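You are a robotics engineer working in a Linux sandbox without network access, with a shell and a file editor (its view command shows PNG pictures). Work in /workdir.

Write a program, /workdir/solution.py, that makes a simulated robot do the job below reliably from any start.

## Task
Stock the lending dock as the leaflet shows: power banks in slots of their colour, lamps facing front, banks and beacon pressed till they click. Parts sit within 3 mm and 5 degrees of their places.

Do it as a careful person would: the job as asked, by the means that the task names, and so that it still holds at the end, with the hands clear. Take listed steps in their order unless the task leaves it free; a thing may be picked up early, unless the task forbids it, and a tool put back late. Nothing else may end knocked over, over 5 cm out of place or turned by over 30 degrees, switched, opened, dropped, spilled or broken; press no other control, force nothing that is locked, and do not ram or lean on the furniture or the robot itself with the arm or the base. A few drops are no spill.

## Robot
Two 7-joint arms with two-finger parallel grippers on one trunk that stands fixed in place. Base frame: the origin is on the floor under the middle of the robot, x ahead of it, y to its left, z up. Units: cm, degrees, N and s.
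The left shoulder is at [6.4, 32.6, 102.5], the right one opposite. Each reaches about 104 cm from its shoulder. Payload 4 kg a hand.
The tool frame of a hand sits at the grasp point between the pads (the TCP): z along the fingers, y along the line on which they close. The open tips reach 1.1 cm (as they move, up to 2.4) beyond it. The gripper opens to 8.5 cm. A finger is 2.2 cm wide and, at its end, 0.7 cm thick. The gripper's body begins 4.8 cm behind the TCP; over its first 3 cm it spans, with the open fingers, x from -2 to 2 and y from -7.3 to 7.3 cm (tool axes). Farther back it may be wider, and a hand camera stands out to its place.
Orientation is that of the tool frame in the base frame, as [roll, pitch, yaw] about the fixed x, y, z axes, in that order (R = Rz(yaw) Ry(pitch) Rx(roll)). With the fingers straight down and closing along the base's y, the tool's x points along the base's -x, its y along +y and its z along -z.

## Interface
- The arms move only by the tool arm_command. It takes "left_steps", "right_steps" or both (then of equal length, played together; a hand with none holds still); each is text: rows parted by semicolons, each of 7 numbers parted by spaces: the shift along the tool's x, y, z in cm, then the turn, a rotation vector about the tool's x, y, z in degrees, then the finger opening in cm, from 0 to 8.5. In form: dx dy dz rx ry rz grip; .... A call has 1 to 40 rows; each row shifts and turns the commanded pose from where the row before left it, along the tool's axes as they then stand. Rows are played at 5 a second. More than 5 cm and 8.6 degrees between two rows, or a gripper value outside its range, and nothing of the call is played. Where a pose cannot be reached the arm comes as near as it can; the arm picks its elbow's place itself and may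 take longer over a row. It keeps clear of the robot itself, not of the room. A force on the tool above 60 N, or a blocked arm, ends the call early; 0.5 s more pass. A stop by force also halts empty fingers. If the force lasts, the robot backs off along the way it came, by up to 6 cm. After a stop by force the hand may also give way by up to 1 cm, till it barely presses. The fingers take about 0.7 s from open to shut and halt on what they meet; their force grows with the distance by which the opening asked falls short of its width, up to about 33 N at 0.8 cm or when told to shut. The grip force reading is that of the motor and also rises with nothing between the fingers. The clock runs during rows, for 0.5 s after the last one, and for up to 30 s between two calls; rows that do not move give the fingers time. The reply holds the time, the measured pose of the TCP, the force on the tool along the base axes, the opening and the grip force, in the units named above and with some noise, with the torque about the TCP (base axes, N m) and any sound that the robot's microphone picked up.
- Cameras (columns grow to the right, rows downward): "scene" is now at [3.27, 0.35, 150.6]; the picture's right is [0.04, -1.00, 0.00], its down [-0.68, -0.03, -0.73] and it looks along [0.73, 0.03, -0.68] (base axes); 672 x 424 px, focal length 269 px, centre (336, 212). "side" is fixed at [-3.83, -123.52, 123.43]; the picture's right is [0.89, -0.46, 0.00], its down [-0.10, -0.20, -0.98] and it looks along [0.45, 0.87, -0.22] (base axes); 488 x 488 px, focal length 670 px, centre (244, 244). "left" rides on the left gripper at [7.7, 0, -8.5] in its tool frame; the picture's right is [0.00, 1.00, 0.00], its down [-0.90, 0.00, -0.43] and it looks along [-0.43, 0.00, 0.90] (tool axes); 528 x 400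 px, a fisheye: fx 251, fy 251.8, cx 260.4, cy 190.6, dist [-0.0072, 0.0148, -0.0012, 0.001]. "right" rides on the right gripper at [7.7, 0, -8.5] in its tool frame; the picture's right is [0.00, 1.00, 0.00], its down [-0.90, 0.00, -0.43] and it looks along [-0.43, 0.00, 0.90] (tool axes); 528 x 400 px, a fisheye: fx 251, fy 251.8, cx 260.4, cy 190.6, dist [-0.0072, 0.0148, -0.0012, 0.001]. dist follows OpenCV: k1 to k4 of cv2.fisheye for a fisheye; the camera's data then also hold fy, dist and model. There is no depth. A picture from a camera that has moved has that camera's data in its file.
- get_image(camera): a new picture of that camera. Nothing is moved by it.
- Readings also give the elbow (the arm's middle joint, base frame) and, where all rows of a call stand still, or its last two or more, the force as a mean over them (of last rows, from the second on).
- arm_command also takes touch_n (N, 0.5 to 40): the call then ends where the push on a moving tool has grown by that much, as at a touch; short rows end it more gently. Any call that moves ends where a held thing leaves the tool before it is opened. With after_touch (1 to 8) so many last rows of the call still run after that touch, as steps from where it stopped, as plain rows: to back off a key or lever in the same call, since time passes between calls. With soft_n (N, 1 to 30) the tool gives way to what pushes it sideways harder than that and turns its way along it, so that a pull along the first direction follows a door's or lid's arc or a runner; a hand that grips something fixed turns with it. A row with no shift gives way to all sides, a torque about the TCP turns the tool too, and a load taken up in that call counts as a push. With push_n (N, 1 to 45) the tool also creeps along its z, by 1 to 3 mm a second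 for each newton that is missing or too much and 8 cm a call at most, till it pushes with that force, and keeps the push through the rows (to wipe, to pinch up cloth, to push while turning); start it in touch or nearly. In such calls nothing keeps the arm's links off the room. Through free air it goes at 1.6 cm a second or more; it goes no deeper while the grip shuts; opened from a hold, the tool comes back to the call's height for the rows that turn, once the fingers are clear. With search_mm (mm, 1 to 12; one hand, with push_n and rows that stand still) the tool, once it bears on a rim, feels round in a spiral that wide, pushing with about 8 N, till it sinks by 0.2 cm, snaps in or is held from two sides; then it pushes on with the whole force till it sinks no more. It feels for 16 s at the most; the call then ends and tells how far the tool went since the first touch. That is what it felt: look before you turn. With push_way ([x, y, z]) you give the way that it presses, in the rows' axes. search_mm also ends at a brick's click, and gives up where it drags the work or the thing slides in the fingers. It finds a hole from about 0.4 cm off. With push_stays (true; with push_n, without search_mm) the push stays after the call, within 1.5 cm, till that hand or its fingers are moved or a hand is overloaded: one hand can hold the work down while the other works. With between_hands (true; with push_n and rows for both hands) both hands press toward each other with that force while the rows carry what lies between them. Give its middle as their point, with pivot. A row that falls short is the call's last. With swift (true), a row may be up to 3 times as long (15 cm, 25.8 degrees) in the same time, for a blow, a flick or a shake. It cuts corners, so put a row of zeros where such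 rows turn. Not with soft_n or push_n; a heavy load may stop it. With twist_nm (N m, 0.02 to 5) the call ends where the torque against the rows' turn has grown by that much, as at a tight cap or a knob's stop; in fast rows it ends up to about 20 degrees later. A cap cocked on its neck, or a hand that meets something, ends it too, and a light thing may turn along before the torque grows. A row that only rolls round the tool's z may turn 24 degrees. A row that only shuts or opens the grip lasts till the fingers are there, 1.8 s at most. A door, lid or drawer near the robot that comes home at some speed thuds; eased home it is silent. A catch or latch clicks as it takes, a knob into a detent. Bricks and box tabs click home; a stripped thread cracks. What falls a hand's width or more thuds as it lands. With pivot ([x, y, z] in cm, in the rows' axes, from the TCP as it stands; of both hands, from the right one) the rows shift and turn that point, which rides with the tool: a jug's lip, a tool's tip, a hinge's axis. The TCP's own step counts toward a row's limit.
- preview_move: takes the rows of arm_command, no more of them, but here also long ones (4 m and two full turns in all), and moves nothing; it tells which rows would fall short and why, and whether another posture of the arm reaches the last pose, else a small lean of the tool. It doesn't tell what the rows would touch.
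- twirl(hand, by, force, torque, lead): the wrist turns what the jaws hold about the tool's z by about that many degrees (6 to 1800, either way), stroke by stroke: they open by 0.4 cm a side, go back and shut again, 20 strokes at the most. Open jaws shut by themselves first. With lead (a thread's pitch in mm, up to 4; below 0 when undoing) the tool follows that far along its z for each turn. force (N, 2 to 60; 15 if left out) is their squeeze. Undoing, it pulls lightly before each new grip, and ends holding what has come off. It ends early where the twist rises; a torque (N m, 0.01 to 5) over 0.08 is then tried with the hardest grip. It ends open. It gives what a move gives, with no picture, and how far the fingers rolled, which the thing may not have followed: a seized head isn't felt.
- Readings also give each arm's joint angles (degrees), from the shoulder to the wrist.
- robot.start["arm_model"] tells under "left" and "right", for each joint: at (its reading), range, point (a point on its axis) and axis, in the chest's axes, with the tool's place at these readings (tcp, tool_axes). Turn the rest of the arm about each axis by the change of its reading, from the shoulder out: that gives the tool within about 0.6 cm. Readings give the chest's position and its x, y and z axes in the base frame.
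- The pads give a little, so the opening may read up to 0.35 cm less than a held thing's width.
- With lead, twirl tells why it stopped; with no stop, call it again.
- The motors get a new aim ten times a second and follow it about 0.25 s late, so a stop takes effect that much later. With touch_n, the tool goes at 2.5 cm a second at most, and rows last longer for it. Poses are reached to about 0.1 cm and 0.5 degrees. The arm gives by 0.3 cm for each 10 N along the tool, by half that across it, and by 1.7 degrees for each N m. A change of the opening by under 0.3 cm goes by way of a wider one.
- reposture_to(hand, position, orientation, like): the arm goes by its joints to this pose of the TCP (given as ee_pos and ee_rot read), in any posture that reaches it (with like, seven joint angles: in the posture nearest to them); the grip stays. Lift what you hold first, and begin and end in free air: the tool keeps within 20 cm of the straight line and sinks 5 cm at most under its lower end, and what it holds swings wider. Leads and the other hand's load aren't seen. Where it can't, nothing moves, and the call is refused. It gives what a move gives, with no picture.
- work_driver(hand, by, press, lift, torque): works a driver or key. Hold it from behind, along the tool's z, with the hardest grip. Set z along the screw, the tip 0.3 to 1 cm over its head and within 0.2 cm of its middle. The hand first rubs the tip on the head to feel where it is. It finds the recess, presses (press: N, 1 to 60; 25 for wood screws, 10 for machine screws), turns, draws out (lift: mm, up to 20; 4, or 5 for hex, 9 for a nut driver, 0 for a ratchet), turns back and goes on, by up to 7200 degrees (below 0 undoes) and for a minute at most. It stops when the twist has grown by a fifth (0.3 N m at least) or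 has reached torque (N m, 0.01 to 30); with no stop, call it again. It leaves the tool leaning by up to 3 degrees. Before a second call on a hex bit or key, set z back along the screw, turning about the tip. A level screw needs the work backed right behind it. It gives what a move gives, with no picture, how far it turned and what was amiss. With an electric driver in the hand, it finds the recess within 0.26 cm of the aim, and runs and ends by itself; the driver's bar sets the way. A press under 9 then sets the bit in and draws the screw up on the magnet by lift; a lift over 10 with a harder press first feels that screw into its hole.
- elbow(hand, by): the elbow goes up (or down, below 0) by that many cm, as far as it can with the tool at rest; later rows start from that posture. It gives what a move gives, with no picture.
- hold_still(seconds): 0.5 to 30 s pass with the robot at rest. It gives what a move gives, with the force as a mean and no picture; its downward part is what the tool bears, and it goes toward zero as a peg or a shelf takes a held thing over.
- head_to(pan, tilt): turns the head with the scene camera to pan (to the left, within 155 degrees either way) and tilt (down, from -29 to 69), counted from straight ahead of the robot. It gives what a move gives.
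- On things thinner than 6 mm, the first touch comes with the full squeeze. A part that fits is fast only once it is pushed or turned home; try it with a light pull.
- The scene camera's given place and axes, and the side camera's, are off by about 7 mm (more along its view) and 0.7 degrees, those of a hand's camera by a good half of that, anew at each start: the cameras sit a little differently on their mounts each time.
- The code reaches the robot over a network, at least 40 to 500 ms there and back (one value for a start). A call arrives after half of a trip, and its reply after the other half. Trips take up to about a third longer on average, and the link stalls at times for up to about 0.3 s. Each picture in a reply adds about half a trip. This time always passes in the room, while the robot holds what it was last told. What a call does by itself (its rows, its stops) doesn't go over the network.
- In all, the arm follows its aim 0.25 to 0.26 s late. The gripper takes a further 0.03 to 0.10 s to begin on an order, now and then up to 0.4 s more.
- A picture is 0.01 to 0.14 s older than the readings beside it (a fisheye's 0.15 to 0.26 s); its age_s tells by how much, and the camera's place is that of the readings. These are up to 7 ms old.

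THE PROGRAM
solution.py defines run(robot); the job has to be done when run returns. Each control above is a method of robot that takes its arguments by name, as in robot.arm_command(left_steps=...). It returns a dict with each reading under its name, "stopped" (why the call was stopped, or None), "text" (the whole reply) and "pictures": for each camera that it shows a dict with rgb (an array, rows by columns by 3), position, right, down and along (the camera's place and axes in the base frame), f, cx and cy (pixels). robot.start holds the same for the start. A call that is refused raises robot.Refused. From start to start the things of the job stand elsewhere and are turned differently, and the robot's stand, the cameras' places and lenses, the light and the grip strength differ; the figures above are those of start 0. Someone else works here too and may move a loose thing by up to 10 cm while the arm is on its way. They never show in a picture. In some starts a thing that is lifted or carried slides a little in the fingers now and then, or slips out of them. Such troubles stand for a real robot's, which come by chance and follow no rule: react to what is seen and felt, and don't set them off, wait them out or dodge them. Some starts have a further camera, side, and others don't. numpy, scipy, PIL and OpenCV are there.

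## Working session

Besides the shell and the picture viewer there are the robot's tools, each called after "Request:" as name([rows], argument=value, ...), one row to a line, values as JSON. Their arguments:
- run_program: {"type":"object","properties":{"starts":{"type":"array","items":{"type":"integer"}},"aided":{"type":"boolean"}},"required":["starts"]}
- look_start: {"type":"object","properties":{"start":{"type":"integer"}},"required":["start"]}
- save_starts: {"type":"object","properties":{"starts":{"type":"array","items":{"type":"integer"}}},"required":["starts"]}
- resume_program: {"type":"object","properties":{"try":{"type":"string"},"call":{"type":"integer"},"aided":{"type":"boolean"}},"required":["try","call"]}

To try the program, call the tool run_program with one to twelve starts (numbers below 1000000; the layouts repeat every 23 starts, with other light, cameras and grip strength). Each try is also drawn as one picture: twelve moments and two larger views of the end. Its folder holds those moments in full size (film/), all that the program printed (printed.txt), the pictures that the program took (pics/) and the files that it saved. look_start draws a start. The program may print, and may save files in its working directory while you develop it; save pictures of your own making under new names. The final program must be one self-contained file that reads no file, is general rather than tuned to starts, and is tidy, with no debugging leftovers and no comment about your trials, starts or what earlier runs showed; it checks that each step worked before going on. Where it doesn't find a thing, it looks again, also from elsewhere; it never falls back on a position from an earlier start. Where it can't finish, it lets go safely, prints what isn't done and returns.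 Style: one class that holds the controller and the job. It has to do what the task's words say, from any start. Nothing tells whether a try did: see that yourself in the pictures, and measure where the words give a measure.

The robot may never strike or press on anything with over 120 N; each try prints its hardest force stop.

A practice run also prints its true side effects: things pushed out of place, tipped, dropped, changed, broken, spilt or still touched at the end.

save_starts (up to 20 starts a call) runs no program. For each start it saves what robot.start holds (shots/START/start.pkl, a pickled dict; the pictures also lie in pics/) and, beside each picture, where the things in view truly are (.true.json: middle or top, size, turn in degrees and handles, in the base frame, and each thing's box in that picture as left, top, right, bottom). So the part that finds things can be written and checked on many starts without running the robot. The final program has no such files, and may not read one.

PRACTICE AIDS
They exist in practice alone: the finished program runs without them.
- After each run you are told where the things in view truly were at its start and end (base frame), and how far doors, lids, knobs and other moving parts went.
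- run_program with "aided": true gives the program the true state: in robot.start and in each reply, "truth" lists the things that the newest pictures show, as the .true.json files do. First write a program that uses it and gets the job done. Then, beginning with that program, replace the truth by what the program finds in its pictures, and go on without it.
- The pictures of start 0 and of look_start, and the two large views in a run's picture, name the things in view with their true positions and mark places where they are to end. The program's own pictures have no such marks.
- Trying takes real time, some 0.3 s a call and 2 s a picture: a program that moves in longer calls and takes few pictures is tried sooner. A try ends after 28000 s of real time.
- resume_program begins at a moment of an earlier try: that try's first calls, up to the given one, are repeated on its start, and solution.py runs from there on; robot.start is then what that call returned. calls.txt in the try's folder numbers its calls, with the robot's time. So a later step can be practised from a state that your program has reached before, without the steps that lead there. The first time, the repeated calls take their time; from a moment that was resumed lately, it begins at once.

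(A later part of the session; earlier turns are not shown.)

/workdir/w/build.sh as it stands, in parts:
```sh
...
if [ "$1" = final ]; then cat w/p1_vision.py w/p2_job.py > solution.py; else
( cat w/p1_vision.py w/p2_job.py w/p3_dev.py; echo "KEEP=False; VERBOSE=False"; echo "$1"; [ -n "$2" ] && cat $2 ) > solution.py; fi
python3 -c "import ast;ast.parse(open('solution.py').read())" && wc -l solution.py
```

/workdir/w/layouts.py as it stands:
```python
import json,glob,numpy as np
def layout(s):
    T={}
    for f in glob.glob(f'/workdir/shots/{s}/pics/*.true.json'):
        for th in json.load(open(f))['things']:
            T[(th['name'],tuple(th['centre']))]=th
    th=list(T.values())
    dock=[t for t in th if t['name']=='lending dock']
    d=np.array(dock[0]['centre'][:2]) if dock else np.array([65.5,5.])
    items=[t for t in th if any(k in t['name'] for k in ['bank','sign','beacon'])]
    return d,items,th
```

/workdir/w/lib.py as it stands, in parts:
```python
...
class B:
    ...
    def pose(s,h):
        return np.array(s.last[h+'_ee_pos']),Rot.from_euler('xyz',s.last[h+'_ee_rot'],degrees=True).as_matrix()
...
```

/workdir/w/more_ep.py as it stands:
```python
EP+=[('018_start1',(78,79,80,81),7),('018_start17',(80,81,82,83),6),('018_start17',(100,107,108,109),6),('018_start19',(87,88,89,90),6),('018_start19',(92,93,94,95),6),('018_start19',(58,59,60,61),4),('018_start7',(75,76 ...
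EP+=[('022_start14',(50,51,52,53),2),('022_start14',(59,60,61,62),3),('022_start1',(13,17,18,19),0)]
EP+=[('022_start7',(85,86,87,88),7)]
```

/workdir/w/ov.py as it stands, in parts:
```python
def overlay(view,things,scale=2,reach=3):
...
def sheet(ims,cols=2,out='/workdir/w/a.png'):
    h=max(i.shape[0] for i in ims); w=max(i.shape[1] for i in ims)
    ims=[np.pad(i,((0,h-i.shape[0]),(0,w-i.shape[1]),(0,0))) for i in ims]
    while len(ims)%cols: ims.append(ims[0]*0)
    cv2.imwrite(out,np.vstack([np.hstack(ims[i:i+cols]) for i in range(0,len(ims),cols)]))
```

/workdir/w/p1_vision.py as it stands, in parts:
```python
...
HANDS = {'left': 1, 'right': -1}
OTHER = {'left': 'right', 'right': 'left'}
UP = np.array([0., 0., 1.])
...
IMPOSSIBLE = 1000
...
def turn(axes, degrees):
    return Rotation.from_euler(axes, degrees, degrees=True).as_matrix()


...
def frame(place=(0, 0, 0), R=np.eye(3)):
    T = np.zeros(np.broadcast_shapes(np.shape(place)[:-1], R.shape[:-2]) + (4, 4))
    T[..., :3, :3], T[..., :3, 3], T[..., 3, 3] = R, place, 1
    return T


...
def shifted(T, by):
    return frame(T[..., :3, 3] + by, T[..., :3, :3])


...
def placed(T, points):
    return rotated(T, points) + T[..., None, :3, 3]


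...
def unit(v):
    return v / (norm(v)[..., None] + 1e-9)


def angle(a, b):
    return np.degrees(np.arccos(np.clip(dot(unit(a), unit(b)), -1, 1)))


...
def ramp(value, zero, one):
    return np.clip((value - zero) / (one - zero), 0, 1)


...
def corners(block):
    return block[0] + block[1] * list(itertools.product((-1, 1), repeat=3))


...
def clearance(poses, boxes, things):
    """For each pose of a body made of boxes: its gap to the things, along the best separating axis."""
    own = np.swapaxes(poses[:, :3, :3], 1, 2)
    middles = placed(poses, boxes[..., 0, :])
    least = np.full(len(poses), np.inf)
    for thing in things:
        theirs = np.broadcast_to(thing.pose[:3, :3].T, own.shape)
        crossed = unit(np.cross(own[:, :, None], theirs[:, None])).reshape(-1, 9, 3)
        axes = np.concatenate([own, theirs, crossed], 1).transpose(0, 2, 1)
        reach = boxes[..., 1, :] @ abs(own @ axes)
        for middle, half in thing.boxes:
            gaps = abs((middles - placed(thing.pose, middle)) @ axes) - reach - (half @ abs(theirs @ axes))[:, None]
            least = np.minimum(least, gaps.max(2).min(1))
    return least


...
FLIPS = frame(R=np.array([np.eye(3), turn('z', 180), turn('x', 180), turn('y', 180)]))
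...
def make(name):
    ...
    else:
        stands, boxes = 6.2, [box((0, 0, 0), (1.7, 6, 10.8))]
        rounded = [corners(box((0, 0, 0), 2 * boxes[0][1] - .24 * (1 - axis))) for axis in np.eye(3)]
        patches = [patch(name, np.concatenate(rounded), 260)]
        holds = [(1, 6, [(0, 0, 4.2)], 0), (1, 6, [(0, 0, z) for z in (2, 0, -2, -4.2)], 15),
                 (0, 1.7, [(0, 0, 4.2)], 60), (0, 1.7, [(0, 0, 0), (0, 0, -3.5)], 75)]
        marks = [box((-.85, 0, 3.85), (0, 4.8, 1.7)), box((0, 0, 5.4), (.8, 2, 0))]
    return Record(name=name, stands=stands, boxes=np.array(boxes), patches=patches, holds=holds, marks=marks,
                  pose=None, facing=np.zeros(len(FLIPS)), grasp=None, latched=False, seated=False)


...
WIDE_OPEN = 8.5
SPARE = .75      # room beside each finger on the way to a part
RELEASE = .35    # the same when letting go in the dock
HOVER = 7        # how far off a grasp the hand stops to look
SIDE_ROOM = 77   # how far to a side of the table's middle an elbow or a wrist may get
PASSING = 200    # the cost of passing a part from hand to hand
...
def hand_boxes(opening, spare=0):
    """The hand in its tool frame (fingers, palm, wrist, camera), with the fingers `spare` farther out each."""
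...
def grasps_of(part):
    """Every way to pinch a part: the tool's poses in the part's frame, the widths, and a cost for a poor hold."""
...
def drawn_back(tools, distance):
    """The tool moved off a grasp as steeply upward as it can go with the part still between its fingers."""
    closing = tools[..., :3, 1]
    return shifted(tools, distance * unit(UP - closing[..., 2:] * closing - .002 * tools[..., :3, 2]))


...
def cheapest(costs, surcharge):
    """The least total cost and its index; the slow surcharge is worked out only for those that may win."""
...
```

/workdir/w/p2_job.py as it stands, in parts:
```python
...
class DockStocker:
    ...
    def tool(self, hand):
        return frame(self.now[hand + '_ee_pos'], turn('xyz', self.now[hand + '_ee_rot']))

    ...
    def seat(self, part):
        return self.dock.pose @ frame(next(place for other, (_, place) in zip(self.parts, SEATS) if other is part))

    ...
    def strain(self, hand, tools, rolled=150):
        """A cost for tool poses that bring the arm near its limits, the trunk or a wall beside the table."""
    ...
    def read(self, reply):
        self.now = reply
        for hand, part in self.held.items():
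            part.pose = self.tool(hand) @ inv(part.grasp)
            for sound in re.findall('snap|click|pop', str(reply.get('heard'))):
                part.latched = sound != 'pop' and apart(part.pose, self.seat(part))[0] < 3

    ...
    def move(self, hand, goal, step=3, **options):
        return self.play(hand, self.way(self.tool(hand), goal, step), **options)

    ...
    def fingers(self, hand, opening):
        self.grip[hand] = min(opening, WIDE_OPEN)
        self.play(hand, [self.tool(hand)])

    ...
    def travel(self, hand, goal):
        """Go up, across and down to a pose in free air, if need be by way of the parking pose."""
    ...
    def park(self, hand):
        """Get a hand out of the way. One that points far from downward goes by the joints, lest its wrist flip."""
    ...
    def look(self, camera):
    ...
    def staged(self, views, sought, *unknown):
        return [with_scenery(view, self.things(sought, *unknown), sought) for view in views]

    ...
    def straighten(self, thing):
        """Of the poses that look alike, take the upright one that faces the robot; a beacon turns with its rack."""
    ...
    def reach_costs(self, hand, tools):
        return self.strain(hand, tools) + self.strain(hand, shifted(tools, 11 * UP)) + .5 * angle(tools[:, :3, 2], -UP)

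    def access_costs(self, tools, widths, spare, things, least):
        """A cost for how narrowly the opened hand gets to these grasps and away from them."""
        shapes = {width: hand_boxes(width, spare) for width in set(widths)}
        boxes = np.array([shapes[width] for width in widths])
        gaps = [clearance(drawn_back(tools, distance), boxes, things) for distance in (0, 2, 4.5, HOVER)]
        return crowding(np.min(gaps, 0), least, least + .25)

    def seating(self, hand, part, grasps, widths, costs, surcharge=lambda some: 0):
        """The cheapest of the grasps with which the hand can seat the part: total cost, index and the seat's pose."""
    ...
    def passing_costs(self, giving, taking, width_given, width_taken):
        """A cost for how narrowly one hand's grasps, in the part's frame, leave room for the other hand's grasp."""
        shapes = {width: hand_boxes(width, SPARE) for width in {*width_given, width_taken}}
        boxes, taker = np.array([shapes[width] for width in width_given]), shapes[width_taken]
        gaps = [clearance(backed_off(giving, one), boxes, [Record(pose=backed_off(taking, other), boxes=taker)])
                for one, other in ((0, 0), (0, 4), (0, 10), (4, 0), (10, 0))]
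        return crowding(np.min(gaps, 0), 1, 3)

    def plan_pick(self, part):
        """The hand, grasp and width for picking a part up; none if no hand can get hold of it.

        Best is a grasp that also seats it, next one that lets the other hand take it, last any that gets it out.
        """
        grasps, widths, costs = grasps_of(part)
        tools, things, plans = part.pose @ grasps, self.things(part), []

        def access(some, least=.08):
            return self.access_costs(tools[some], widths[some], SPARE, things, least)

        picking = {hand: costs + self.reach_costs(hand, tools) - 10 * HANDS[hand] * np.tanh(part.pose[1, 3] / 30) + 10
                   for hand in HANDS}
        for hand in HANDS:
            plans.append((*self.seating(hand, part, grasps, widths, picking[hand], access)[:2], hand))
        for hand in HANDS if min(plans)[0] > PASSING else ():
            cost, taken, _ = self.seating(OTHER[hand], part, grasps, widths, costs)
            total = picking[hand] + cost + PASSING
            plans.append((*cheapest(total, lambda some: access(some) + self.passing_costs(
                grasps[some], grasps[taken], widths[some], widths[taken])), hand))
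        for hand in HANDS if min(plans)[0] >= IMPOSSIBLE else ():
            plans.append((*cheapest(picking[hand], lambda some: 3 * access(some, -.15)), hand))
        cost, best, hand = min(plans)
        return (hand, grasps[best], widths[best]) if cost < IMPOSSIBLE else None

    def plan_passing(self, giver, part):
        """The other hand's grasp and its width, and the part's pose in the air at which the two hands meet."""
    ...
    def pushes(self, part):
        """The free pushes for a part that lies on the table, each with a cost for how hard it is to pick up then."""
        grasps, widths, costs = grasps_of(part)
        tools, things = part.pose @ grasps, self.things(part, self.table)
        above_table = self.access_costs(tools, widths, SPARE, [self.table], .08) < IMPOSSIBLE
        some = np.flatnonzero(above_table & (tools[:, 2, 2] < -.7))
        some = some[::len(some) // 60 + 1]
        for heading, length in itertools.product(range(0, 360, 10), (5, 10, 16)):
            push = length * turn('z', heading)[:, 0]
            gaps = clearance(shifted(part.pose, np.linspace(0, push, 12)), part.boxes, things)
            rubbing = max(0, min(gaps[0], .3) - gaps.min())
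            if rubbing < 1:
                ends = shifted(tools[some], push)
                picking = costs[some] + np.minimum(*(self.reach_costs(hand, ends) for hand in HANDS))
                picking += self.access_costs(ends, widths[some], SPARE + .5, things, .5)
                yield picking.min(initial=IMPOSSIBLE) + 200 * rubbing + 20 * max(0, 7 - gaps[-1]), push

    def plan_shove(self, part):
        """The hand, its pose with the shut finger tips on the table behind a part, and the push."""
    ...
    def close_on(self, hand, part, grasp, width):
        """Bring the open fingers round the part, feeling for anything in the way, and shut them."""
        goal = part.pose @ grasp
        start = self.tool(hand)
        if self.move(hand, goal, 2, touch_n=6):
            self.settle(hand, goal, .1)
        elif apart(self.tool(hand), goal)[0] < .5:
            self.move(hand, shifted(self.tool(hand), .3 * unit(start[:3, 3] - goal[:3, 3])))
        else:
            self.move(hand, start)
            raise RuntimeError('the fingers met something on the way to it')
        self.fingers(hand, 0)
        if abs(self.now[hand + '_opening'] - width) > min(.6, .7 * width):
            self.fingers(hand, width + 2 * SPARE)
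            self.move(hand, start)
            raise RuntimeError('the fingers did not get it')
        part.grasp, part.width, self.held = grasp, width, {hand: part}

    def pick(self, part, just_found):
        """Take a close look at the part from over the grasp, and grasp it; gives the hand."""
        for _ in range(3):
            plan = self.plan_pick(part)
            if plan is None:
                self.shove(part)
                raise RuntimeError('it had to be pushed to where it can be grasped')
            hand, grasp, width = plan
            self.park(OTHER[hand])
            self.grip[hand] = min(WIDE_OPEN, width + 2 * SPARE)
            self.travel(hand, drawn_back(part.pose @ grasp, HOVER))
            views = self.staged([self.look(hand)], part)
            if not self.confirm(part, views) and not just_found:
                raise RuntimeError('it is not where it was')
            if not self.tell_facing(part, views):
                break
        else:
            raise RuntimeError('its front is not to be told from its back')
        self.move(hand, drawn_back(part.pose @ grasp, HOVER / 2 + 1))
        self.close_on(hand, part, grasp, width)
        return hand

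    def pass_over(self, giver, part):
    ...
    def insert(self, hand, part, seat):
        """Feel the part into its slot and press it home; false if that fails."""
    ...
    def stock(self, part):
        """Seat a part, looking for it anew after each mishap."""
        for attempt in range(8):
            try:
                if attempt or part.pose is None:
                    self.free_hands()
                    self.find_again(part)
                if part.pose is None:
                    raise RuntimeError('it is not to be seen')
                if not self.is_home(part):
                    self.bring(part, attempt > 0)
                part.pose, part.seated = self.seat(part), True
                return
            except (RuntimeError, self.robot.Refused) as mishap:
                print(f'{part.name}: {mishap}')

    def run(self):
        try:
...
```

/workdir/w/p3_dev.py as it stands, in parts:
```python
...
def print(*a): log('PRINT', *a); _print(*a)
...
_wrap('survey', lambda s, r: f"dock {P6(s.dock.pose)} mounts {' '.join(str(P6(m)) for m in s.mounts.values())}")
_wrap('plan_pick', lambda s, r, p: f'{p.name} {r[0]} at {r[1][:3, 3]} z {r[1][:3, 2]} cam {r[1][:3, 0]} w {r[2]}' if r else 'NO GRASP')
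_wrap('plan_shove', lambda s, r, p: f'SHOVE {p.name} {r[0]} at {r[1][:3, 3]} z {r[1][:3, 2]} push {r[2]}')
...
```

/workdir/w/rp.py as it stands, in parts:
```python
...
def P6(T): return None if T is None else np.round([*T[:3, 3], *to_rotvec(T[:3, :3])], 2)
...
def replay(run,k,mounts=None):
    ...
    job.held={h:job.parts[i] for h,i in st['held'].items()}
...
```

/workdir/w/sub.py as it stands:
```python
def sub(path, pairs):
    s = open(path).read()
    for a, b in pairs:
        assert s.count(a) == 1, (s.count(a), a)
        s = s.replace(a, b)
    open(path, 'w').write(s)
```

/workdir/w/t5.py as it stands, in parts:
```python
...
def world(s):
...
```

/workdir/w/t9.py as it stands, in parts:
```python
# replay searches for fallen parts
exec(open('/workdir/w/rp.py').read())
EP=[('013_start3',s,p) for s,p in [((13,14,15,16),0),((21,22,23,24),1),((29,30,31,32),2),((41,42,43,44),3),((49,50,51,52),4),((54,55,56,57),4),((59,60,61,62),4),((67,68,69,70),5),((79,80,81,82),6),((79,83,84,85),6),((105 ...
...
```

View /workdir/runs/032_start14/film.png

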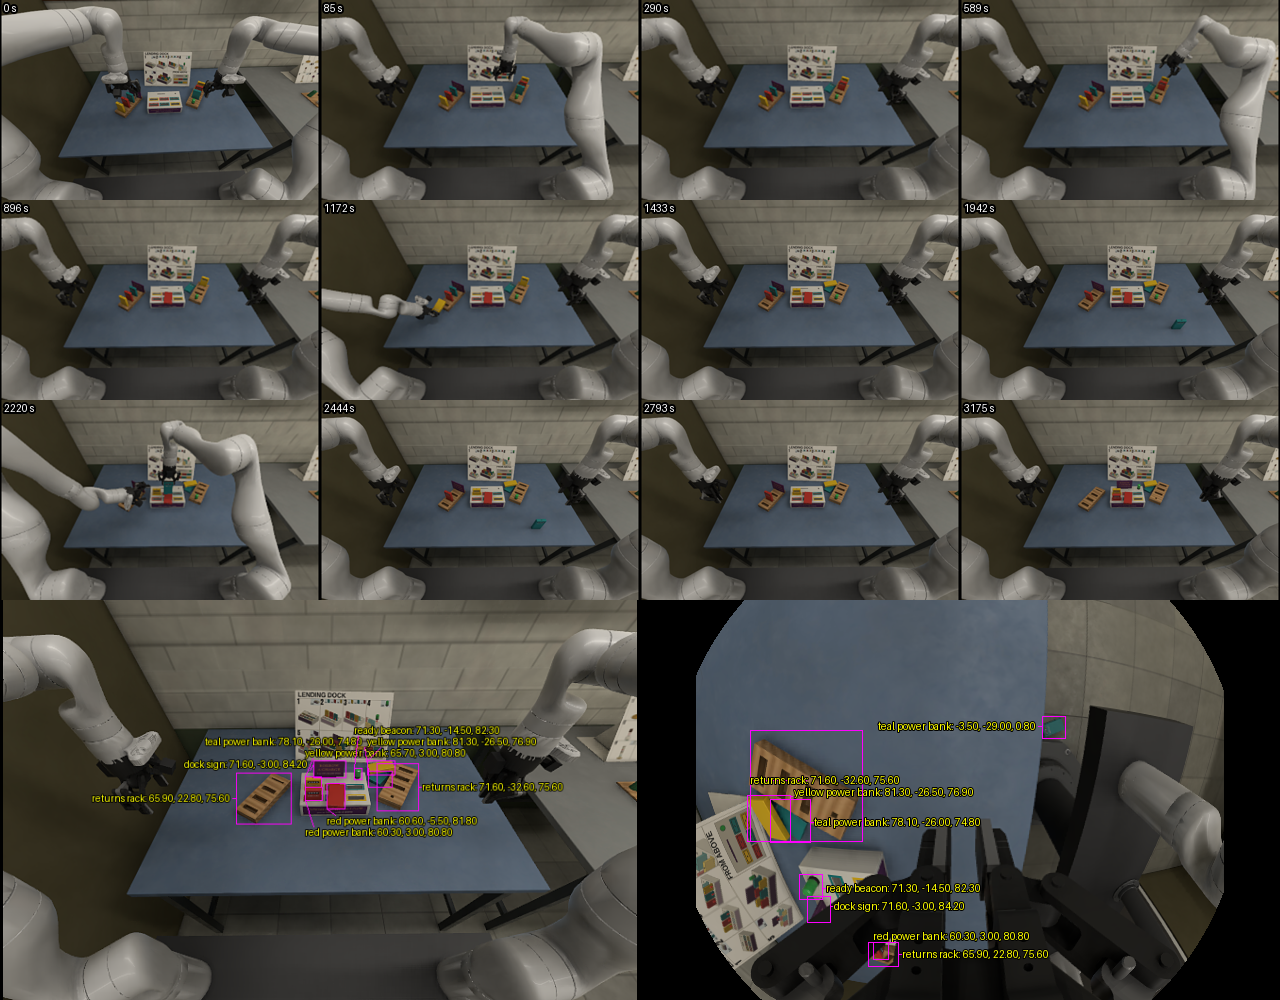

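```bash
cd /workdir; cat w/t9.py; cat > w/t6.py <<'EOF'
exec(open('/workdir/w/rp.py').read())
self,v=replay('032_start14',20)
part=self.parts[0]; print(P6(part.pose),[ (t.name,P6(t.pose)) for t in self.things()])
grasps,widths,costs=grasps_of(part); tools=part.pose@grasps
things=self.things(part)
for hand in HANDS:
    q=costs+self.reach_costs(hand,tools); ok=np.flatnonzero(q<1000)
    boxes=np.array([hand_boxes(w,SPARE) for w in widths[ok]])
    G=np.array([np.min([clearance(drawn_back(tools[ok],d),boxes,[t]) for d in (0,2,4.5,7)],0) for t in things])
    for i in np.argsort(-G.min(0))[:5]: print(hand,round(q[ok[i]]),widths[ok[i]],grasps[ok[i]][:3,3],tools[ok[i]][:3,2],G[:,i].min().round(2),things[G[:,i].argmin()].name)
P=sorted(self.pushes(part),key=lambda p:p[0]); print(len(P),[(round(a),b.round(1)) for a,b in P[:12]])
v=replay('032_start14',18)[1]; v2=replay('032_start14',17)[1]
sheet([overlay(x,[part],1) for x in (v,v2)])
EOF
python3 w/t6.py
```

```text
# replay searches for fallen parts
exec(open('/workdir/w/rp.py').read())
EP=[('013_start3',s,p) for s,p in [((13,14,15,16),0),((21,22,23,24),1),((29,30,31,32),2),((41,42,43,44),3),((49,50,51,52),4),((54,55,56,57),4),((59,60,61,62),4),((67,68,69,70),5),((79,80,81,82),6),((79,83,84,85),6),((105,106,107,108),7)]]
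EP+=[('013_start9',s,p) for s,p in [((13,14,15,16),0),((17,18,19,20),0),((30,31,32,33),1),((36,37,38,39),1),((46,47,48,49),2),((54,55,56,57),3),((64,65,66,67),4),((76,77,78,79),5),((84,85,86,87),6),((84,88,89,90),6),((113,114,115,116),7)]]
exec(open('/workdir/w/more_ep.py').read())
def episode(run,shots,p):
    rs=[replay(run,k) for k in shots]; job=rs[-1][0]; views=[v for _,v in rs]; part=job.parts[p]
    job.table.pose[:2,3]=job.dock.pose[:2,3]
    tr=[t for j,_ in rs for t in j.truth if TN.get(part.name,part.name+' power') in t['name']]
    others=[q for q in job.parts if q is not part and q.name==part.name and q.pose is not None]
    tr=[t for t in tr if all(norm(t['centre']-q.pose[:3,3])>1 for q in others)]
    return job,views,part,tr[-1] if tr else None
if __name__=='__main__':
  for n in eval(sys.argv[1]) if len(sys.argv)>1 else range(len(EP)):
    job,views,part,t=episode(*EP[n]); o=''
    job.search(part,views[:1]); o+='head '+('None' if part.pose is None else f"{norm(part.pose[:2,3]-t['centre'][:2]):.1f}")
    t0=time.time(); job.search(part,views); dt=time.time()-t0
    if part.pose is None: print(n,part.name,o,'NOT FOUND',t['centre']); continue
    t0=time.time(); plan=job.plan_pick(part); o+=f' plan {time.time()-t0:.0f}s'
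    if plan: h,G,w=plan; pl=f'{h} w{w} at {G[:3,3]} z {(part.pose@G)[:3,2]}'
    else:
        t0=time.time()
        try: h,T,push=job.plan_shove(part); pl=f'SHOVE {h} from {T[:3,3]} z {T[:3,2]} push {push} part at {part.pose[:3,3]} {time.time()-t0:.0f}s'
        except RuntimeError: pl='NO WAY'
    print(n,part.name,o,f"{dt:.0f}s err",part.pose[:3,3]-t['centre'],f"tilt {angle(part.pose[:3,2],UP):.0f}/{t['tilt']}",pl,flush=True)
[ 78.12 -26.06  74.76  29.48  87.35 -31.79] [('table', array([65.47, -5.04, 69.01, -0.  ,  0.  , -0.06])), ('dock', array([65.47, -5.04, 77.51, -0.  ,  0.  , -0.06])), ('leaflet', array([87.98, -9.07, 78.01, -0.  ,  0.  , -6.16])), ('rack', array([ 65.87,  22.78,  75.61,   0.  ,   0.  , -32.56])), ('rack', array([ 71.72, -32.76,  75.61,   0.  ,   0.  , -30.77])), ('teal', array([ 78.12, -26.06,  74.76,  29.48,  87.35, -31.79])), ('red', array([ 74.  , -34.09,  80.24,   0.  ,   0.  , -29.97])), ('yellow', array([ 58.54,  27.16,  80.2 ,  -0.02,   0.  , 149.03])), ('yellow', array([ 78.78, -36.97,  80.24,   0.01,  -0.01, -29.23])), ('teal', array([ 68.33,  21.29,  80.17,   0.01,  -0.  , -30.63])), ('red', array([ 63.42,  24.21,  80.16,  -0.  ,  -0.01, -30.76])), ('beacon', array([ 63.97, -28.05,  78.52,  -0.  ,   0.  , -30.57])), ('sign', array([ 73.43,  18.31,  80.15,  -0.01,   0.  , -30.72]))]
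left 76 6.0 [-1.78  0.   -3.49] [ 0.48 -0.42 -0.77] -1.25 dock
left 107 6.0 [-1.78  0.   -1.49] [ 0.48 -0.42 -0.77] -1.27 dock
left 105 6.0 [-1.49  0.    2.42] [ 0.58 -0.49 -0.65] -1.3 rack
left 105 6.0 [-1.33  0.    2.61] [ 0.58 -0.49 -0.65] -1.33 rack
left 74 6.0 [-1.59  0.   -3.33] [ 0.48 -0.42 -0.77] -1.44 dock
right 61 6.0 [-2.18  0.   -4.99] [ 0.24 -0.23 -0.94] -0.25 rack
right 53 6.0 [-1.95  0.   -4.91] [ 0.24 -0.23 -0.94] -0.27 rack
right 58 6.0 [-2.24  0.   -4.8 ] [ 0.17 -0.18 -0.97] -0.28 rack
right 58 6.0 [-2.24  0.   -4.8 ] [ 0.17 -0.18 -0.97] -0.28 rack
right 46 6.0 [-1.66  0.   -4.81] [ 0.24 -0.23 -0.94] -0.29 rack
9 [(186, array([0.9, 4.9, 0. ])), (203, array([1.7, 4.7, 0. ])), (311, array([0., 5., 0.])), (333, array([2.5, 4.3, 0. ])), (1250, array([-4.3,  2.5,  0. ])), (1303, array([-4.7,  1.7,  0. ])), (1317, array([ 2.8, 15.8,  0. ])), (1332, array([3.4, 9.4, 0. ])), (1335, array([1.7, 9.8, 0. ]))]
```

View /workdir/w/a.png

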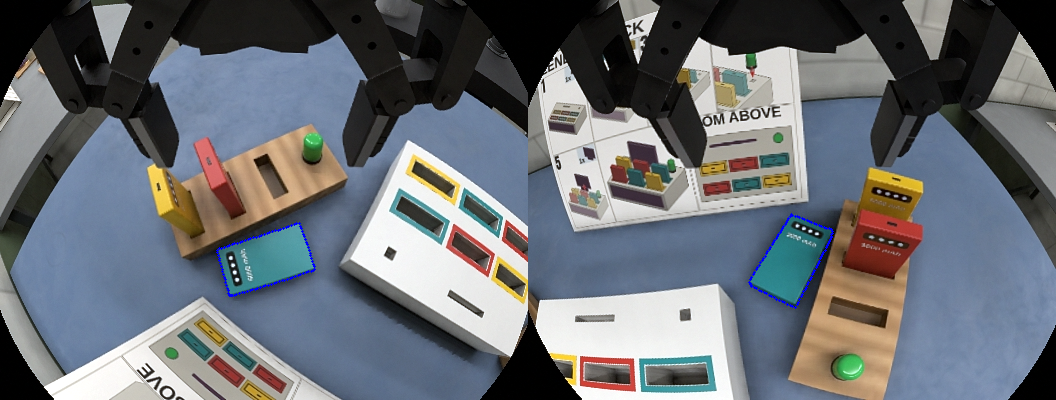

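```bash
cd /workdir; cat w/t5.py | cut -c1-220; grep -h "search.*err" runs/0{13,22,32}_*/log.txt | grep -v "tilt 0.0/0" | grep "(\(2\|3\|4\|5\)\." | awk '{print $3}' | sort | uniq -c
```

```text
import sys,time,pickle; sys.path.insert(0,'/workdir/w')
exec(open('/workdir/w/p1_vision.py').read()); exec(open('/workdir/w/p2_job.py').read())
from layouts import layout
np.set_printoptions(suppress=True,linewidth=200,precision=2)
def world(s):
    job=DockStocker(Record(start=pickle.load(open(f'/workdir/shots/{s}/start.pkl','rb'))))
    d,items,th=layout(s); job.dock.pose=frame((*d,77.5)); job.table.pose[:2,3]=d; TN={'sign':'dock sign','beacon':'ready beacon'}
    pose=lambda t:frame(t['centre'],turn('z',t['yaw']+90))
    for n,p in enumerate(job.parts):
        c=[t for t in items if TN.get(p.name,p.name+' power') in t['name']]
        p.pose=pose((min if n in (0,1,3) else max)(c,key=lambda t:t['centre'][1]))
    job.racks[0].pose=job.parts[7].pose@frame((-8.7,0,-4.7)); job.racks[1].pose=job.parts[6].pose@frame((8.8,0,-2.9))
    for t in th:
        if 'leaflet' in t['name']: job.leaflet.pose=pose(t)@frame((-9.7,0,78-t['centre'][2])) if abs(t['yaw']+90)<45 else None
    st=job.now; j=DockStocker(Record(start=st,get_image=lambda camera:st)); v=j.look('scene'); j.search(j.dock,[v]); j.find_leaflet(v)
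    job.leaflet.pose=job.dock.pose@inv(j.dock.pose)@j.leaflet.pose
    return job
if __name__=='__main__':
  for s in eval(sys.argv[1]):
    job=world(s); o=[]; t0=time.time()
    for p in job.parts:
        try:
            h,G,w=job.plan_pick(p); c=job.seating(h,p,G[None],np.array([w]),np.zeros(1))
            o.append(f"{h[0]}{w:g}:{angle(G[:3,2],-UP):.0f},{G[2,3]:.1f},{c[0]:.0f}")
        except TypeError as e: o.append('FAIL')
        p.pose=job.seat(p)
    print(s,*o,job.leaflet.pose is not None,round(time.time()-t0))
     27 beacon
     27 red
     19 sign
     44 teal
     33 yellow
```

```bash
cd /workdir; python3 - <<'EOF'
exec(open('w/sub.py').read())
sub('w/p1_vision.py', [
("""RELEASE = .35    # the same when letting go in the dock
""", """NARROW = .35     # the same in the dock, and wherever there is no more
"""),
("pose=None, facing=np.zeros(len(FLIPS)), grasp=None, latched=False, seated=False)", "pose=None, facing=np.zeros(len(FLIPS)), grasp=None, missed=[], latched=False, seated=False)"),
])
s = open('w/p2_job.py').read().replace('RELEASE', 'NARROW'); open('w/p2_job.py', 'w').write(s)
sub('w/p2_job.py', [
('''        """The hand, grasp and width for picking a part up; none if no hand can get hold of it.

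        Best is a grasp that also seats it, next one that lets the other hand take it, last any that gets it out.
        """
        grasps, widths, costs = grasps_of(part)
        tools, things, plans = part.pose @ grasps, self.things(part), []

        def access(some, least=.08):
            return self.access_costs(tools[some], widths[some], SPARE, things, least)

        picking = {hand: costs + self.reach_costs(hand, tools) - 10 * HANDS[hand] * np.tanh(part.pose[1, 3] / 30) + 10
                   for hand in HANDS}
        for hand in HANDS:
            plans.append((*self.seating(hand, part, grasps, widths, picking[hand], access)[:2], hand))
        for hand in HANDS if min(plans)[0] > PASSING else ():
            cost, taken, _ = self.seating(OTHER[hand], part, grasps, widths, costs)
            total = picking[hand] + cost + PASSING
            plans.append((*cheapest(total, lambda some: access(some) + self.passing_costs(
                grasps[some], grasps[taken], widths[some], widths[taken])), hand))
        for hand in HANDS if min(plans)[0] >= IMPOSSIBLE else ():
            plans.append((*cheapest(picking[hand], lambda some: 3 * access(some, -.15)), hand))
        cost, best, hand = min(plans)
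        return (hand, grasps[best], widths[best]) if cost < IMPOSSIBLE else None
''',
'''        """The hand, grasp, width and room beside the fingers for picking a part up; none if no hand can get it.

        Best is a grasp that also seats it, next one that lets the other hand take it, last any that gets it out.
        Grasps like those that have missed it are shunned.
        """
        grasps, widths, costs = grasps_of(part)
        tools, things, plans = part.pose @ grasps, self.things(part), []

        def access(some, spare=SPARE, least=.08):
            return self.access_costs(tools[some], widths[some], spare, things, least)

        shunned = sum(PASSING * ramp(angle(tools[:, :3, 2], missed), 45, 0) for missed in part.missed)
        picking = {hand: costs + shunned + self.reach_costs(hand, tools)
                   + 10 * (1 - HANDS[hand] * np.tanh(part.pose[1, 3] / 30)) for hand in HANDS}
        for hand in HANDS:
            plans.append((*self.seating(hand, part, grasps, widths, picking[hand], access)[:2], hand, SPARE))
        for hand in HANDS if min(plans)[0] > PASSING else ():
            cost, taken, _ = self.seating(OTHER[hand], part, grasps, widths, costs)
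            total = picking[hand] + cost + PASSING
            plans.append((*cheapest(total, lambda some: access(some) + self.passing_costs(
                grasps[some], grasps[taken], widths[some], widths[taken])), hand, SPARE))
        for hand in HANDS if min(plans)[0] >= IMPOSSIBLE else ():
            plans.append((*cheapest(picking[hand], lambda some: 3 * access(some, NARROW, 0)), hand, NARROW))
        cost, best, hand, spare = min(plans)
        return (hand, grasps[best], widths[best], spare) if cost < IMPOSSIBLE else None
'''),
])
EOF
cat > w/t10.py <<'EOF'
# how often a part that lies flat near its way to the dock has no plan
import sys; sys.path.insert(0,'/workdir/w')
from t5 import *
import t5
from multiprocessing import Pool
def trial(seed):
    rnd=np.random.default_rng(seed); job=world(seed%23); k=rnd.integers(8); part=job.parts[k]
    for p in job.parts[:k]: p.pose=job.seat(p); p.seated=True
    a,b=part.pose[:3,3].copy(),job.seat(part)[:3,3]
    for _ in range(200):
        xy=(a+(b-a)*rnd.uniform()+rnd.normal(0,6,3))[:2]
        lie,z={'sign':(90,.3),'beacon':(90,1.3)}.get(part.name,(90,.85))
        part.pose=frame((*xy,74+z),turn('z',rnd.uniform(0,360))@turn('y',lie*rnd.choice([-1,1])))
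        if clearance(part.pose[None],part.boxes,job.things(part,job.table))[0]>0: break
    job.straighten(part) if part.name=='beacon' else None
    plan=job.plan_pick(part); out='pick' if plan and plan[3]==SPARE else 'narrow' if plan else None
    if out is None:
        try: job.plan_shove(part); out='shove'
        except RuntimeError: out='NONE'
    return seed,part.name,out,(part.pose[:2,3]-job.dock.pose[:2,3]).round(1)
if __name__=='__main__':
    import collections
    res=Pool(2).map(trial,eval(sys.argv[1]),1)
    print(sorted(collections.Counter((n if n in('sign','beacon') else 'bank',o) for _,n,o,_ in res).items()))
    for r in res:
        if r[2]=='NONE': print(r)
EOF
time OMP_NUM_THREADS=1 timeout 570 python3 w/t10.py "range(90)"
```

```text
real	9m30.027s
user	0m0.766s
sys	0m0.094s
```

```bash
cd /workdir; pkill -f t10.py; python3 - <<'EOF'
s=open('w/t10.py').read()
s=s[:s.index("if __name__")]+'''if __name__=='__main__':
    for seed in eval(sys.argv[1]):
        t=time.time(); print(*trial(seed),round(time.time()-t),flush=True)
'''
open('w/t10.py','w').write(s)
EOF
export OMP_NUM_THREADS=1 OPENBLAS_NUM_THREADS=1; (python3 w/t10.py "range(0,160,2)" > w/mc0.txt 2>&1 &); (python3 w/t10.py "range(1,160,2)" > w/mc1.txt 2>&1 &); sleep 200; cat w/mc0.txt w/mc1.txt
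```

```text
0 beacon narrow [  7.4 -15.2] 15
2 beacon pick [-12.7 -35.7] 11
4 red narrow [ 7.5 16.6] 9
6 yellow pick [-14.7 -11.3] 8
8 red pick [-16.5  31.7] 5
10 beacon narrow [ -5.1 -24.2] 27
12 teal pick [-14.4  -9.4] 8
14 red pick [ -3.9 -36.1] 2
16 teal pick [15.1 14.9] 6
1 yellow pick [-21.3 -19.7] 5
3 beacon narrow [  5.2 -14.6] 19
5 red narrow [ 2.8 20.5] 8
7 sign shove [16.3  4.8] 25
9 yellow pick [ 23.2 -20.1] 3
11 red pick [ 20.1 -26.4] 4
13 sign pick [17.3 23.4] 12
15 sign pick [ 7.5 34.3] 10
17 red pick [-14.   11.8] 6
19 teal pick [-7.3 21. ] 6
21 yellow NONE [ 3.1 21.6] 62
23 teal narrow [ -4.5 -36.7] 7
25 teal pick [14.7 17.7] 4
27 teal pick [-12.9 -21.7] 6
29 sign pick [ 3.5 22.2] 9
31 teal pick [-15.3  10.2] 6
```

```bash
cd /workdir; python3 - <<'EOF'
exec(open('w/sub.py').read())
sub('w/p2_job.py', [
("shunned = sum(PASSING * ramp(angle(tools[:, :3, 2], missed), 45, 0) for missed in part.missed)",
 "shunned = sum(100 * ramp(angle(tools[:, :3, 2], missed), 40, 10) for missed in part.missed)"),
("""        goal = part.pose @ grasp
        start = self.tool(hand)
""", """        start, goal, opening = self.tool(hand), part.pose @ grasp, self.grip[hand]
"""),
("""            self.fingers(hand, width + 2 * SPARE)
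            self.move(hand, start)
""", """            self.fingers(hand, opening)
            self.move(hand, start)
"""),
("""            hand, grasp, width = plan
            self.park(OTHER[hand])
            self.grip[hand] = min(WIDE_OPEN, width + 2 * SPARE)
            self.travel(hand, drawn_back(part.pose @ grasp, HOVER))
            views = self.staged([self.look(hand)], part)
""", """            hand, grasp, width, spare = plan
            self.park(OTHER[hand])
            self.grip[hand] = min(WIDE_OPEN, width + 2 * spare)
            with self.attempting(part, grasp):
                self.travel(hand, drawn_back(part.pose @ grasp, HOVER))
            views = self.staged([self.look(hand)], part)
"""),
("""        self.move(hand, drawn_back(part.pose @ grasp, HOVER / 2 + 1))
        self.close_on(hand, part, grasp, width)
        return hand
""", """        with self.attempting(part, grasp):
            self.move(hand, drawn_back(part.pose @ grasp, HOVER / 2 + 1))
            self.close_on(hand, part, grasp, width)
        part.missed.clear()
        return hand
"""),
("""    def pick(self, part, just_found):
""", """    @contextlib.contextmanager
    def attempting(self, part, grasp):
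        \"\"\"Note the grasp's direction as a miss unless the steps within succeed.\"\"\"
        part.missed.append((part.pose @ grasp)[:3, 2])
        yield
        part.missed.pop()

    def pick(self, part, just_found):
"""),
("""                print(f'{part.name}: {mishap}')
""", """                print(f'{part.name}: {mishap}')
        raise RuntimeError(f'the {part.name} part could not be seated')
"""),
])
sub('w/p3_dev.py', [("w {r[2]}' if r else 'NO GRASP'", "w {r[2]} {r[3]}' if r else 'NO GRASP'")])
EOF
cat > w/t6.py <<'EOF'
exec(open('/workdir/w/rp.py').read())
self,v=replay('032_start14',52)
part=self.parts[1]; print(P6(part.pose))
for k in range(4):
    h,G,w,s=self.plan_pick(part); print(h,w,s,G[:3,3],(part.pose@G)[:3,2],self.seating(h,part,G[None],np.array([w]),np.zeros(1))[0], self.reach_costs(h,(part.pose@G)[None])); part.missed.append((part.pose@G)[:3,2])
self,v=replay('032_start14',20)
part=self.parts[0]; h,G,w,s=self.plan_pick(part); print(h,w,s,G[:3,3],(part.pose@G)[:3,2]); part.grasp,part.width=G,w; print(self.seating(h,part,G[None],np.array([w]),np.zeros(1))[0]); print(self.plan_passing(h,part)[1])
EOF
python3 w/t6.py
```

```text
[ 60.56  -5.54  81.86  -4.77 -89.95  -5.16]
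right 1.7 0.75 [ 0.   -0.21  6.55] [ 1.   -0.02  0.  ] 2.499363035352048 [60.43]
left 1.7 0.75 [0.   1.67 6.58] [ 0.75 -0.66 -0.  ] 17.500637709252633 [67.7]
right 1.7 0.75 [ 0.   -2.23  6.07] [0.72 0.69 0.  ] 24.999362422010346 [71.04]
right 1.7 0.75 [ 0.   -0.21  6.55] [ 1.   -0.02  0.  ] 2.499363035352048 [60.43]
right 6.0 0.35 [-2.    0.   -4.74] [ 0.17 -0.18 -0.97]
inf
6.0
```

```bash
cd /workdir; python3 - <<'EOF'
exec(open('w/sub.py').read())
sub('w/p2_job.py', [
("""        return self.strain(hand, tools) + self.strain(hand, shifted(tools, 11 * UP)) + .5 * angle(tools[:, :3, 2], -UP)
""", """        lean = angle(tools[:, :3, 2], -UP)
        return self.strain(hand, tools) + self.strain(hand, shifted(tools, 11 * UP)) + np.maximum(lean / 2, 6 * lean - 340)
"""),
("missed), 40, 10)", "missed), 50, 10)"),
])
EOF
python3 w/t6.py; cat w/mc0.txt w/mc1.txt | awk '{n=($2=="sign"||$2=="beacon")?$2:"bank"; print n,$3}' | sort | uniq -c; grep -h NONE w/mc?.txt
```

```text
[ 60.56  -5.54  81.86  -4.77 -89.95  -5.16]
right 6.0 0.75 [ 1.52  0.   -4.2 ] [ 0.  0. -1.] inf [0.13]
right 1.7 0.75 [ 0.   -0.21  6.55] [ 1.   -0.02  0.  ] 2.499363035352048 [215.75]
right 6.0 0.75 [ 1.78  0.   -2.71] [ 0.64 -0.07 -0.77] inf [20.44]
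right 1.7 0.75 [ 0.   -2.23  6.07] [0.72 0.69 0.  ] 24.999362422010346 [227.23]
right 6.0 0.35 [-2.    0.   -4.74] [ 0.17 -0.18 -0.97]
inf
6.0
      2 bank NONE
      3 bank narrow
     14 bank pick
      3 beacon narrow
      1 beacon pick
      1 sign NONE
      1 sign narrow
      5 sign pick
      1 sign shove
18 sign NONE [-4.1 22.5] 164
21 yellow NONE [ 3.1 21.6] 62
37 red NONE [12.8 -3.7] 32
```

```bash
cd /workdir; sed -i 's/h,G,w=job.plan_pick(p)/h,G,w,_=job.plan_pick(p)/' w/t5.py; sed -i 's/h,G,w=plan;/h,G,w,_=plan;/' w/t9.py; python3 - <<'EOF'
s=open('w/t10.py').read()
s=s.replace("def trial(seed):","def scene(seed):").replace("    plan=job.plan_pick(part); out","    return job,part\ndef trial(seed):\n    job,part=scene(seed); plan=job.plan_pick(part); out")
open('w/t10.py','w').write(s)
EOF
cat > w/t6.py <<'EOF'
import sys; sys.path.insert(0,'/workdir/w')
from t10 import *
ims=[]
for seed in eval(sys.argv[1]):
    job,part=scene(seed); im=np.full((300,420,3),255,np.uint8)
    px=lambda p:np.int32(np.column_stack([210-4*(p[:,1]-job.dock.pose[1,3]),150-4*(p[:,0]-job.dock.pose[0,3])]))
    for t in job.things(job.table):
        for b in t.boxes[:1 if t.name!='sign' else 2]:
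            cv2.polylines(im,[cv2.convexHull(px(placed(t.pose,corners(b))))],True,(0,0,255) if t is part else (0,0,0),1)
    P=sorted(job.pushes(part),key=lambda p:p[0]); print(seed,len(P),[(round(a),b[:2].round(1).tolist()) for a,b in P[:6]])
    cv2.putText(im,f'{seed} dock {job.dock.pose[:2,3]}',(5,290),0,.5,(0,0,0)); ims.append(im)
while len(ims)%3: ims.append(im*0)
cv2.imwrite('/workdir/w/a.png',np.vstack([np.hstack(ims[i:i+3]) for i in range(0,len(ims),3)]))
EOF
sleep 420; cat w/mc0.txt w/mc1.txt | awk '{n=($2=="sign"||$2=="beacon")?$2:"bank"; print n,$3}' | sort | uniq -c; python3 w/t6.py "[$(grep -h NONE w/mc?.txt | cut -d' ' -f1 | head -9 | paste -sd,)]"
```

```text
      3 bank NONE
      7 bank narrow
     40 bank pick
      6 bank shove
      7 beacon narrow
      4 beacon pick
      1 beacon shove
      2 sign NONE
      2 sign narrow
      9 sign pick
      2 sign shove
18 108 [(126, [-2.8, 15.8]), (127, [-5.5, 15.0]), (135, [0.0, 16.0]), (138, [-8.0, 13.9]), (153, [2.8, 15.8]), (158, [-10.3, 12.3])]
52 108 [(232, [-8.0, 13.9]), (328, [-12.3, 10.3]), (1000, [2.8, 15.8]), (1001, [0.0, 16.0]), (1028, [5.5, 15.0]), (1064, [3.4, 9.4])]
21 108 [(89, [15.8, 2.8]), (94, [15.0, 5.5]), (132, [9.8, 1.7]), (136, [16.0, 0.0]), (156, [10.3, 12.3]), (160, [12.3, 10.3])]
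37 108 [(232, [-5.5, -15.0]), (236, [-5.0, -8.7]), (238, [-2.8, -15.8]), (244, [-12.3, -10.3]), (247, [-3.4, -9.4]), (249, [-13.9, -8.0])]
69 108 [(216, [13.9, -8.0]), (221, [16.0, 0.0]), (255, [-15.8, 2.8]), (340, [0.0, 5.0]), (351, [3.8, 3.2]), (1096, [15.8, -2.8])]
```

View /workdir/w/a.png

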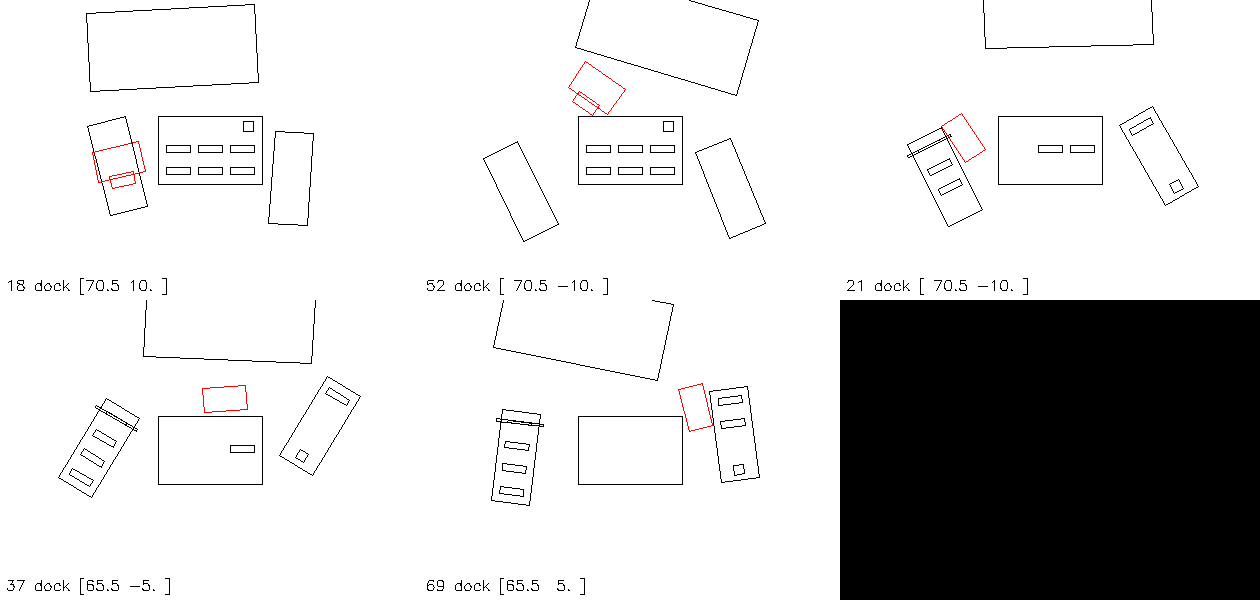

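```bash
cd /workdir; pkill -f t10.py; python3 - <<'EOF'
exec(open('w/sub.py').read())
sub('w/p1_vision.py', [("crossed = unit(np.cross(own[:, :, None], theirs[:, None])).reshape(-1, 9, 3)", "crossed = unit(np.cross(own[:, :, None], theirs[:, None]) + 1e-5).reshape(-1, 9, 3)")])
sub('w/p2_job.py', [("gaps = clearance(shifted(part.pose, np.linspace(0, push, 12)), part.boxes, things)", "gaps = clearance(shifted(part.pose, np.linspace(UP, UP + push, 12)), part.boxes, things)")])
EOF
export OMP_NUM_THREADS=1 OPENBLAS_NUM_THREADS=1; (python3 w/t10.py "range(0,200,2)" > w/mc0.txt 2>&1 &); (python3 w/t10.py "range(1,200,2)" > w/mc1.txt 2>&1 &); sleep 570; cat w/mc0.txt w/mc1.txt | wc -l
```

```text
81
```

```bash
cd /workdir; sleep 500; cat w/mc0.txt w/mc1.txt | awk '{n=($2=="sign"||$2=="beacon")?$2:"bank"; print n,$3}' | sort | uniq -c; python3 w/t6.py "[$(grep -h NONE w/mc?.txt | cut -d' ' -f1 | head -9 | paste -sd,)]"
```

```text
      4 bank NONE
     13 bank narrow
     82 bank pick
     15 bank shove
      1 beacon NONE
      9 beacon narrow
      9 beacon pick
      1 beacon shove
      4 sign NONE
      4 sign narrow
     14 sign pick
      4 sign shove
18 108 [(126, [-2.8, 15.8]), (127, [-5.5, 15.0]), (135, [0.0, 16.0]), (138, [-8.0, 13.9]), (153, [2.8, 15.8]), (158, [-10.3, 12.3])]
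52 26 [(1000, [2.8, 15.8]), (1001, [0.0, 16.0]), (1028, [5.5, 15.0]), (1064, [3.4, 9.4]), (1075, [1.7, 9.8]), (1083, [8.0, 13.9])]
86 13 [(1115, [-0.0, -5.0]), (1115, [-0.0, -10.0]), (1116, [1.7, -9.8]), (1123, [2.8, -15.8]), (1127, [0.9, -4.9]), (1132, [-0.9, -4.9])]
21 26 [(89, [15.8, 2.8]), (94, [15.0, 5.5]), (132, [9.8, 1.7]), (136, [16.0, 0.0]), (167, [10.0, 0.0]), (209, [8.7, 5.0])]
37 35 [(1062, [2.8, 15.8]), (1071, [2.5, 4.3]), (1074, [2.5, -4.3]), (1080, [3.4, 9.4]), (1081, [3.2, 3.8]), (1086, [1.7, 9.8])]
69 13 [(314, [16.0, 0.0]), (1111, [9.8, 1.7]), (1124, [4.7, 1.7]), (1126, [4.9, 0.9]), (1132, [9.4, 3.4]), (1165, [-4.9, -0.9])]
131 19 [(164, [2.8, 15.8]), (1073, [0.0, 10.0]), (1073, [0.0, 16.0]), (1084, [0.0, 5.0]), (1098, [0.9, 4.9]), (1100, [-0.9, 4.9])]
159 53 [(1000, [10.3, 12.3]), (1000, [8.0, 13.9]), (1000, [5.5, 15.0]), (1000, [2.8, 15.8]), (1007, [12.3, 10.3]), (1017, [5.0, 8.7])]
167 31 [(119, [-5.5, -15.0]), (129, [-8.0, -13.9]), (141, [-3.4, -9.4]), (239, [-1.7, -9.8]), (322, [-0.0, -5.0]), (1067, [0.0, 10.0])]
```

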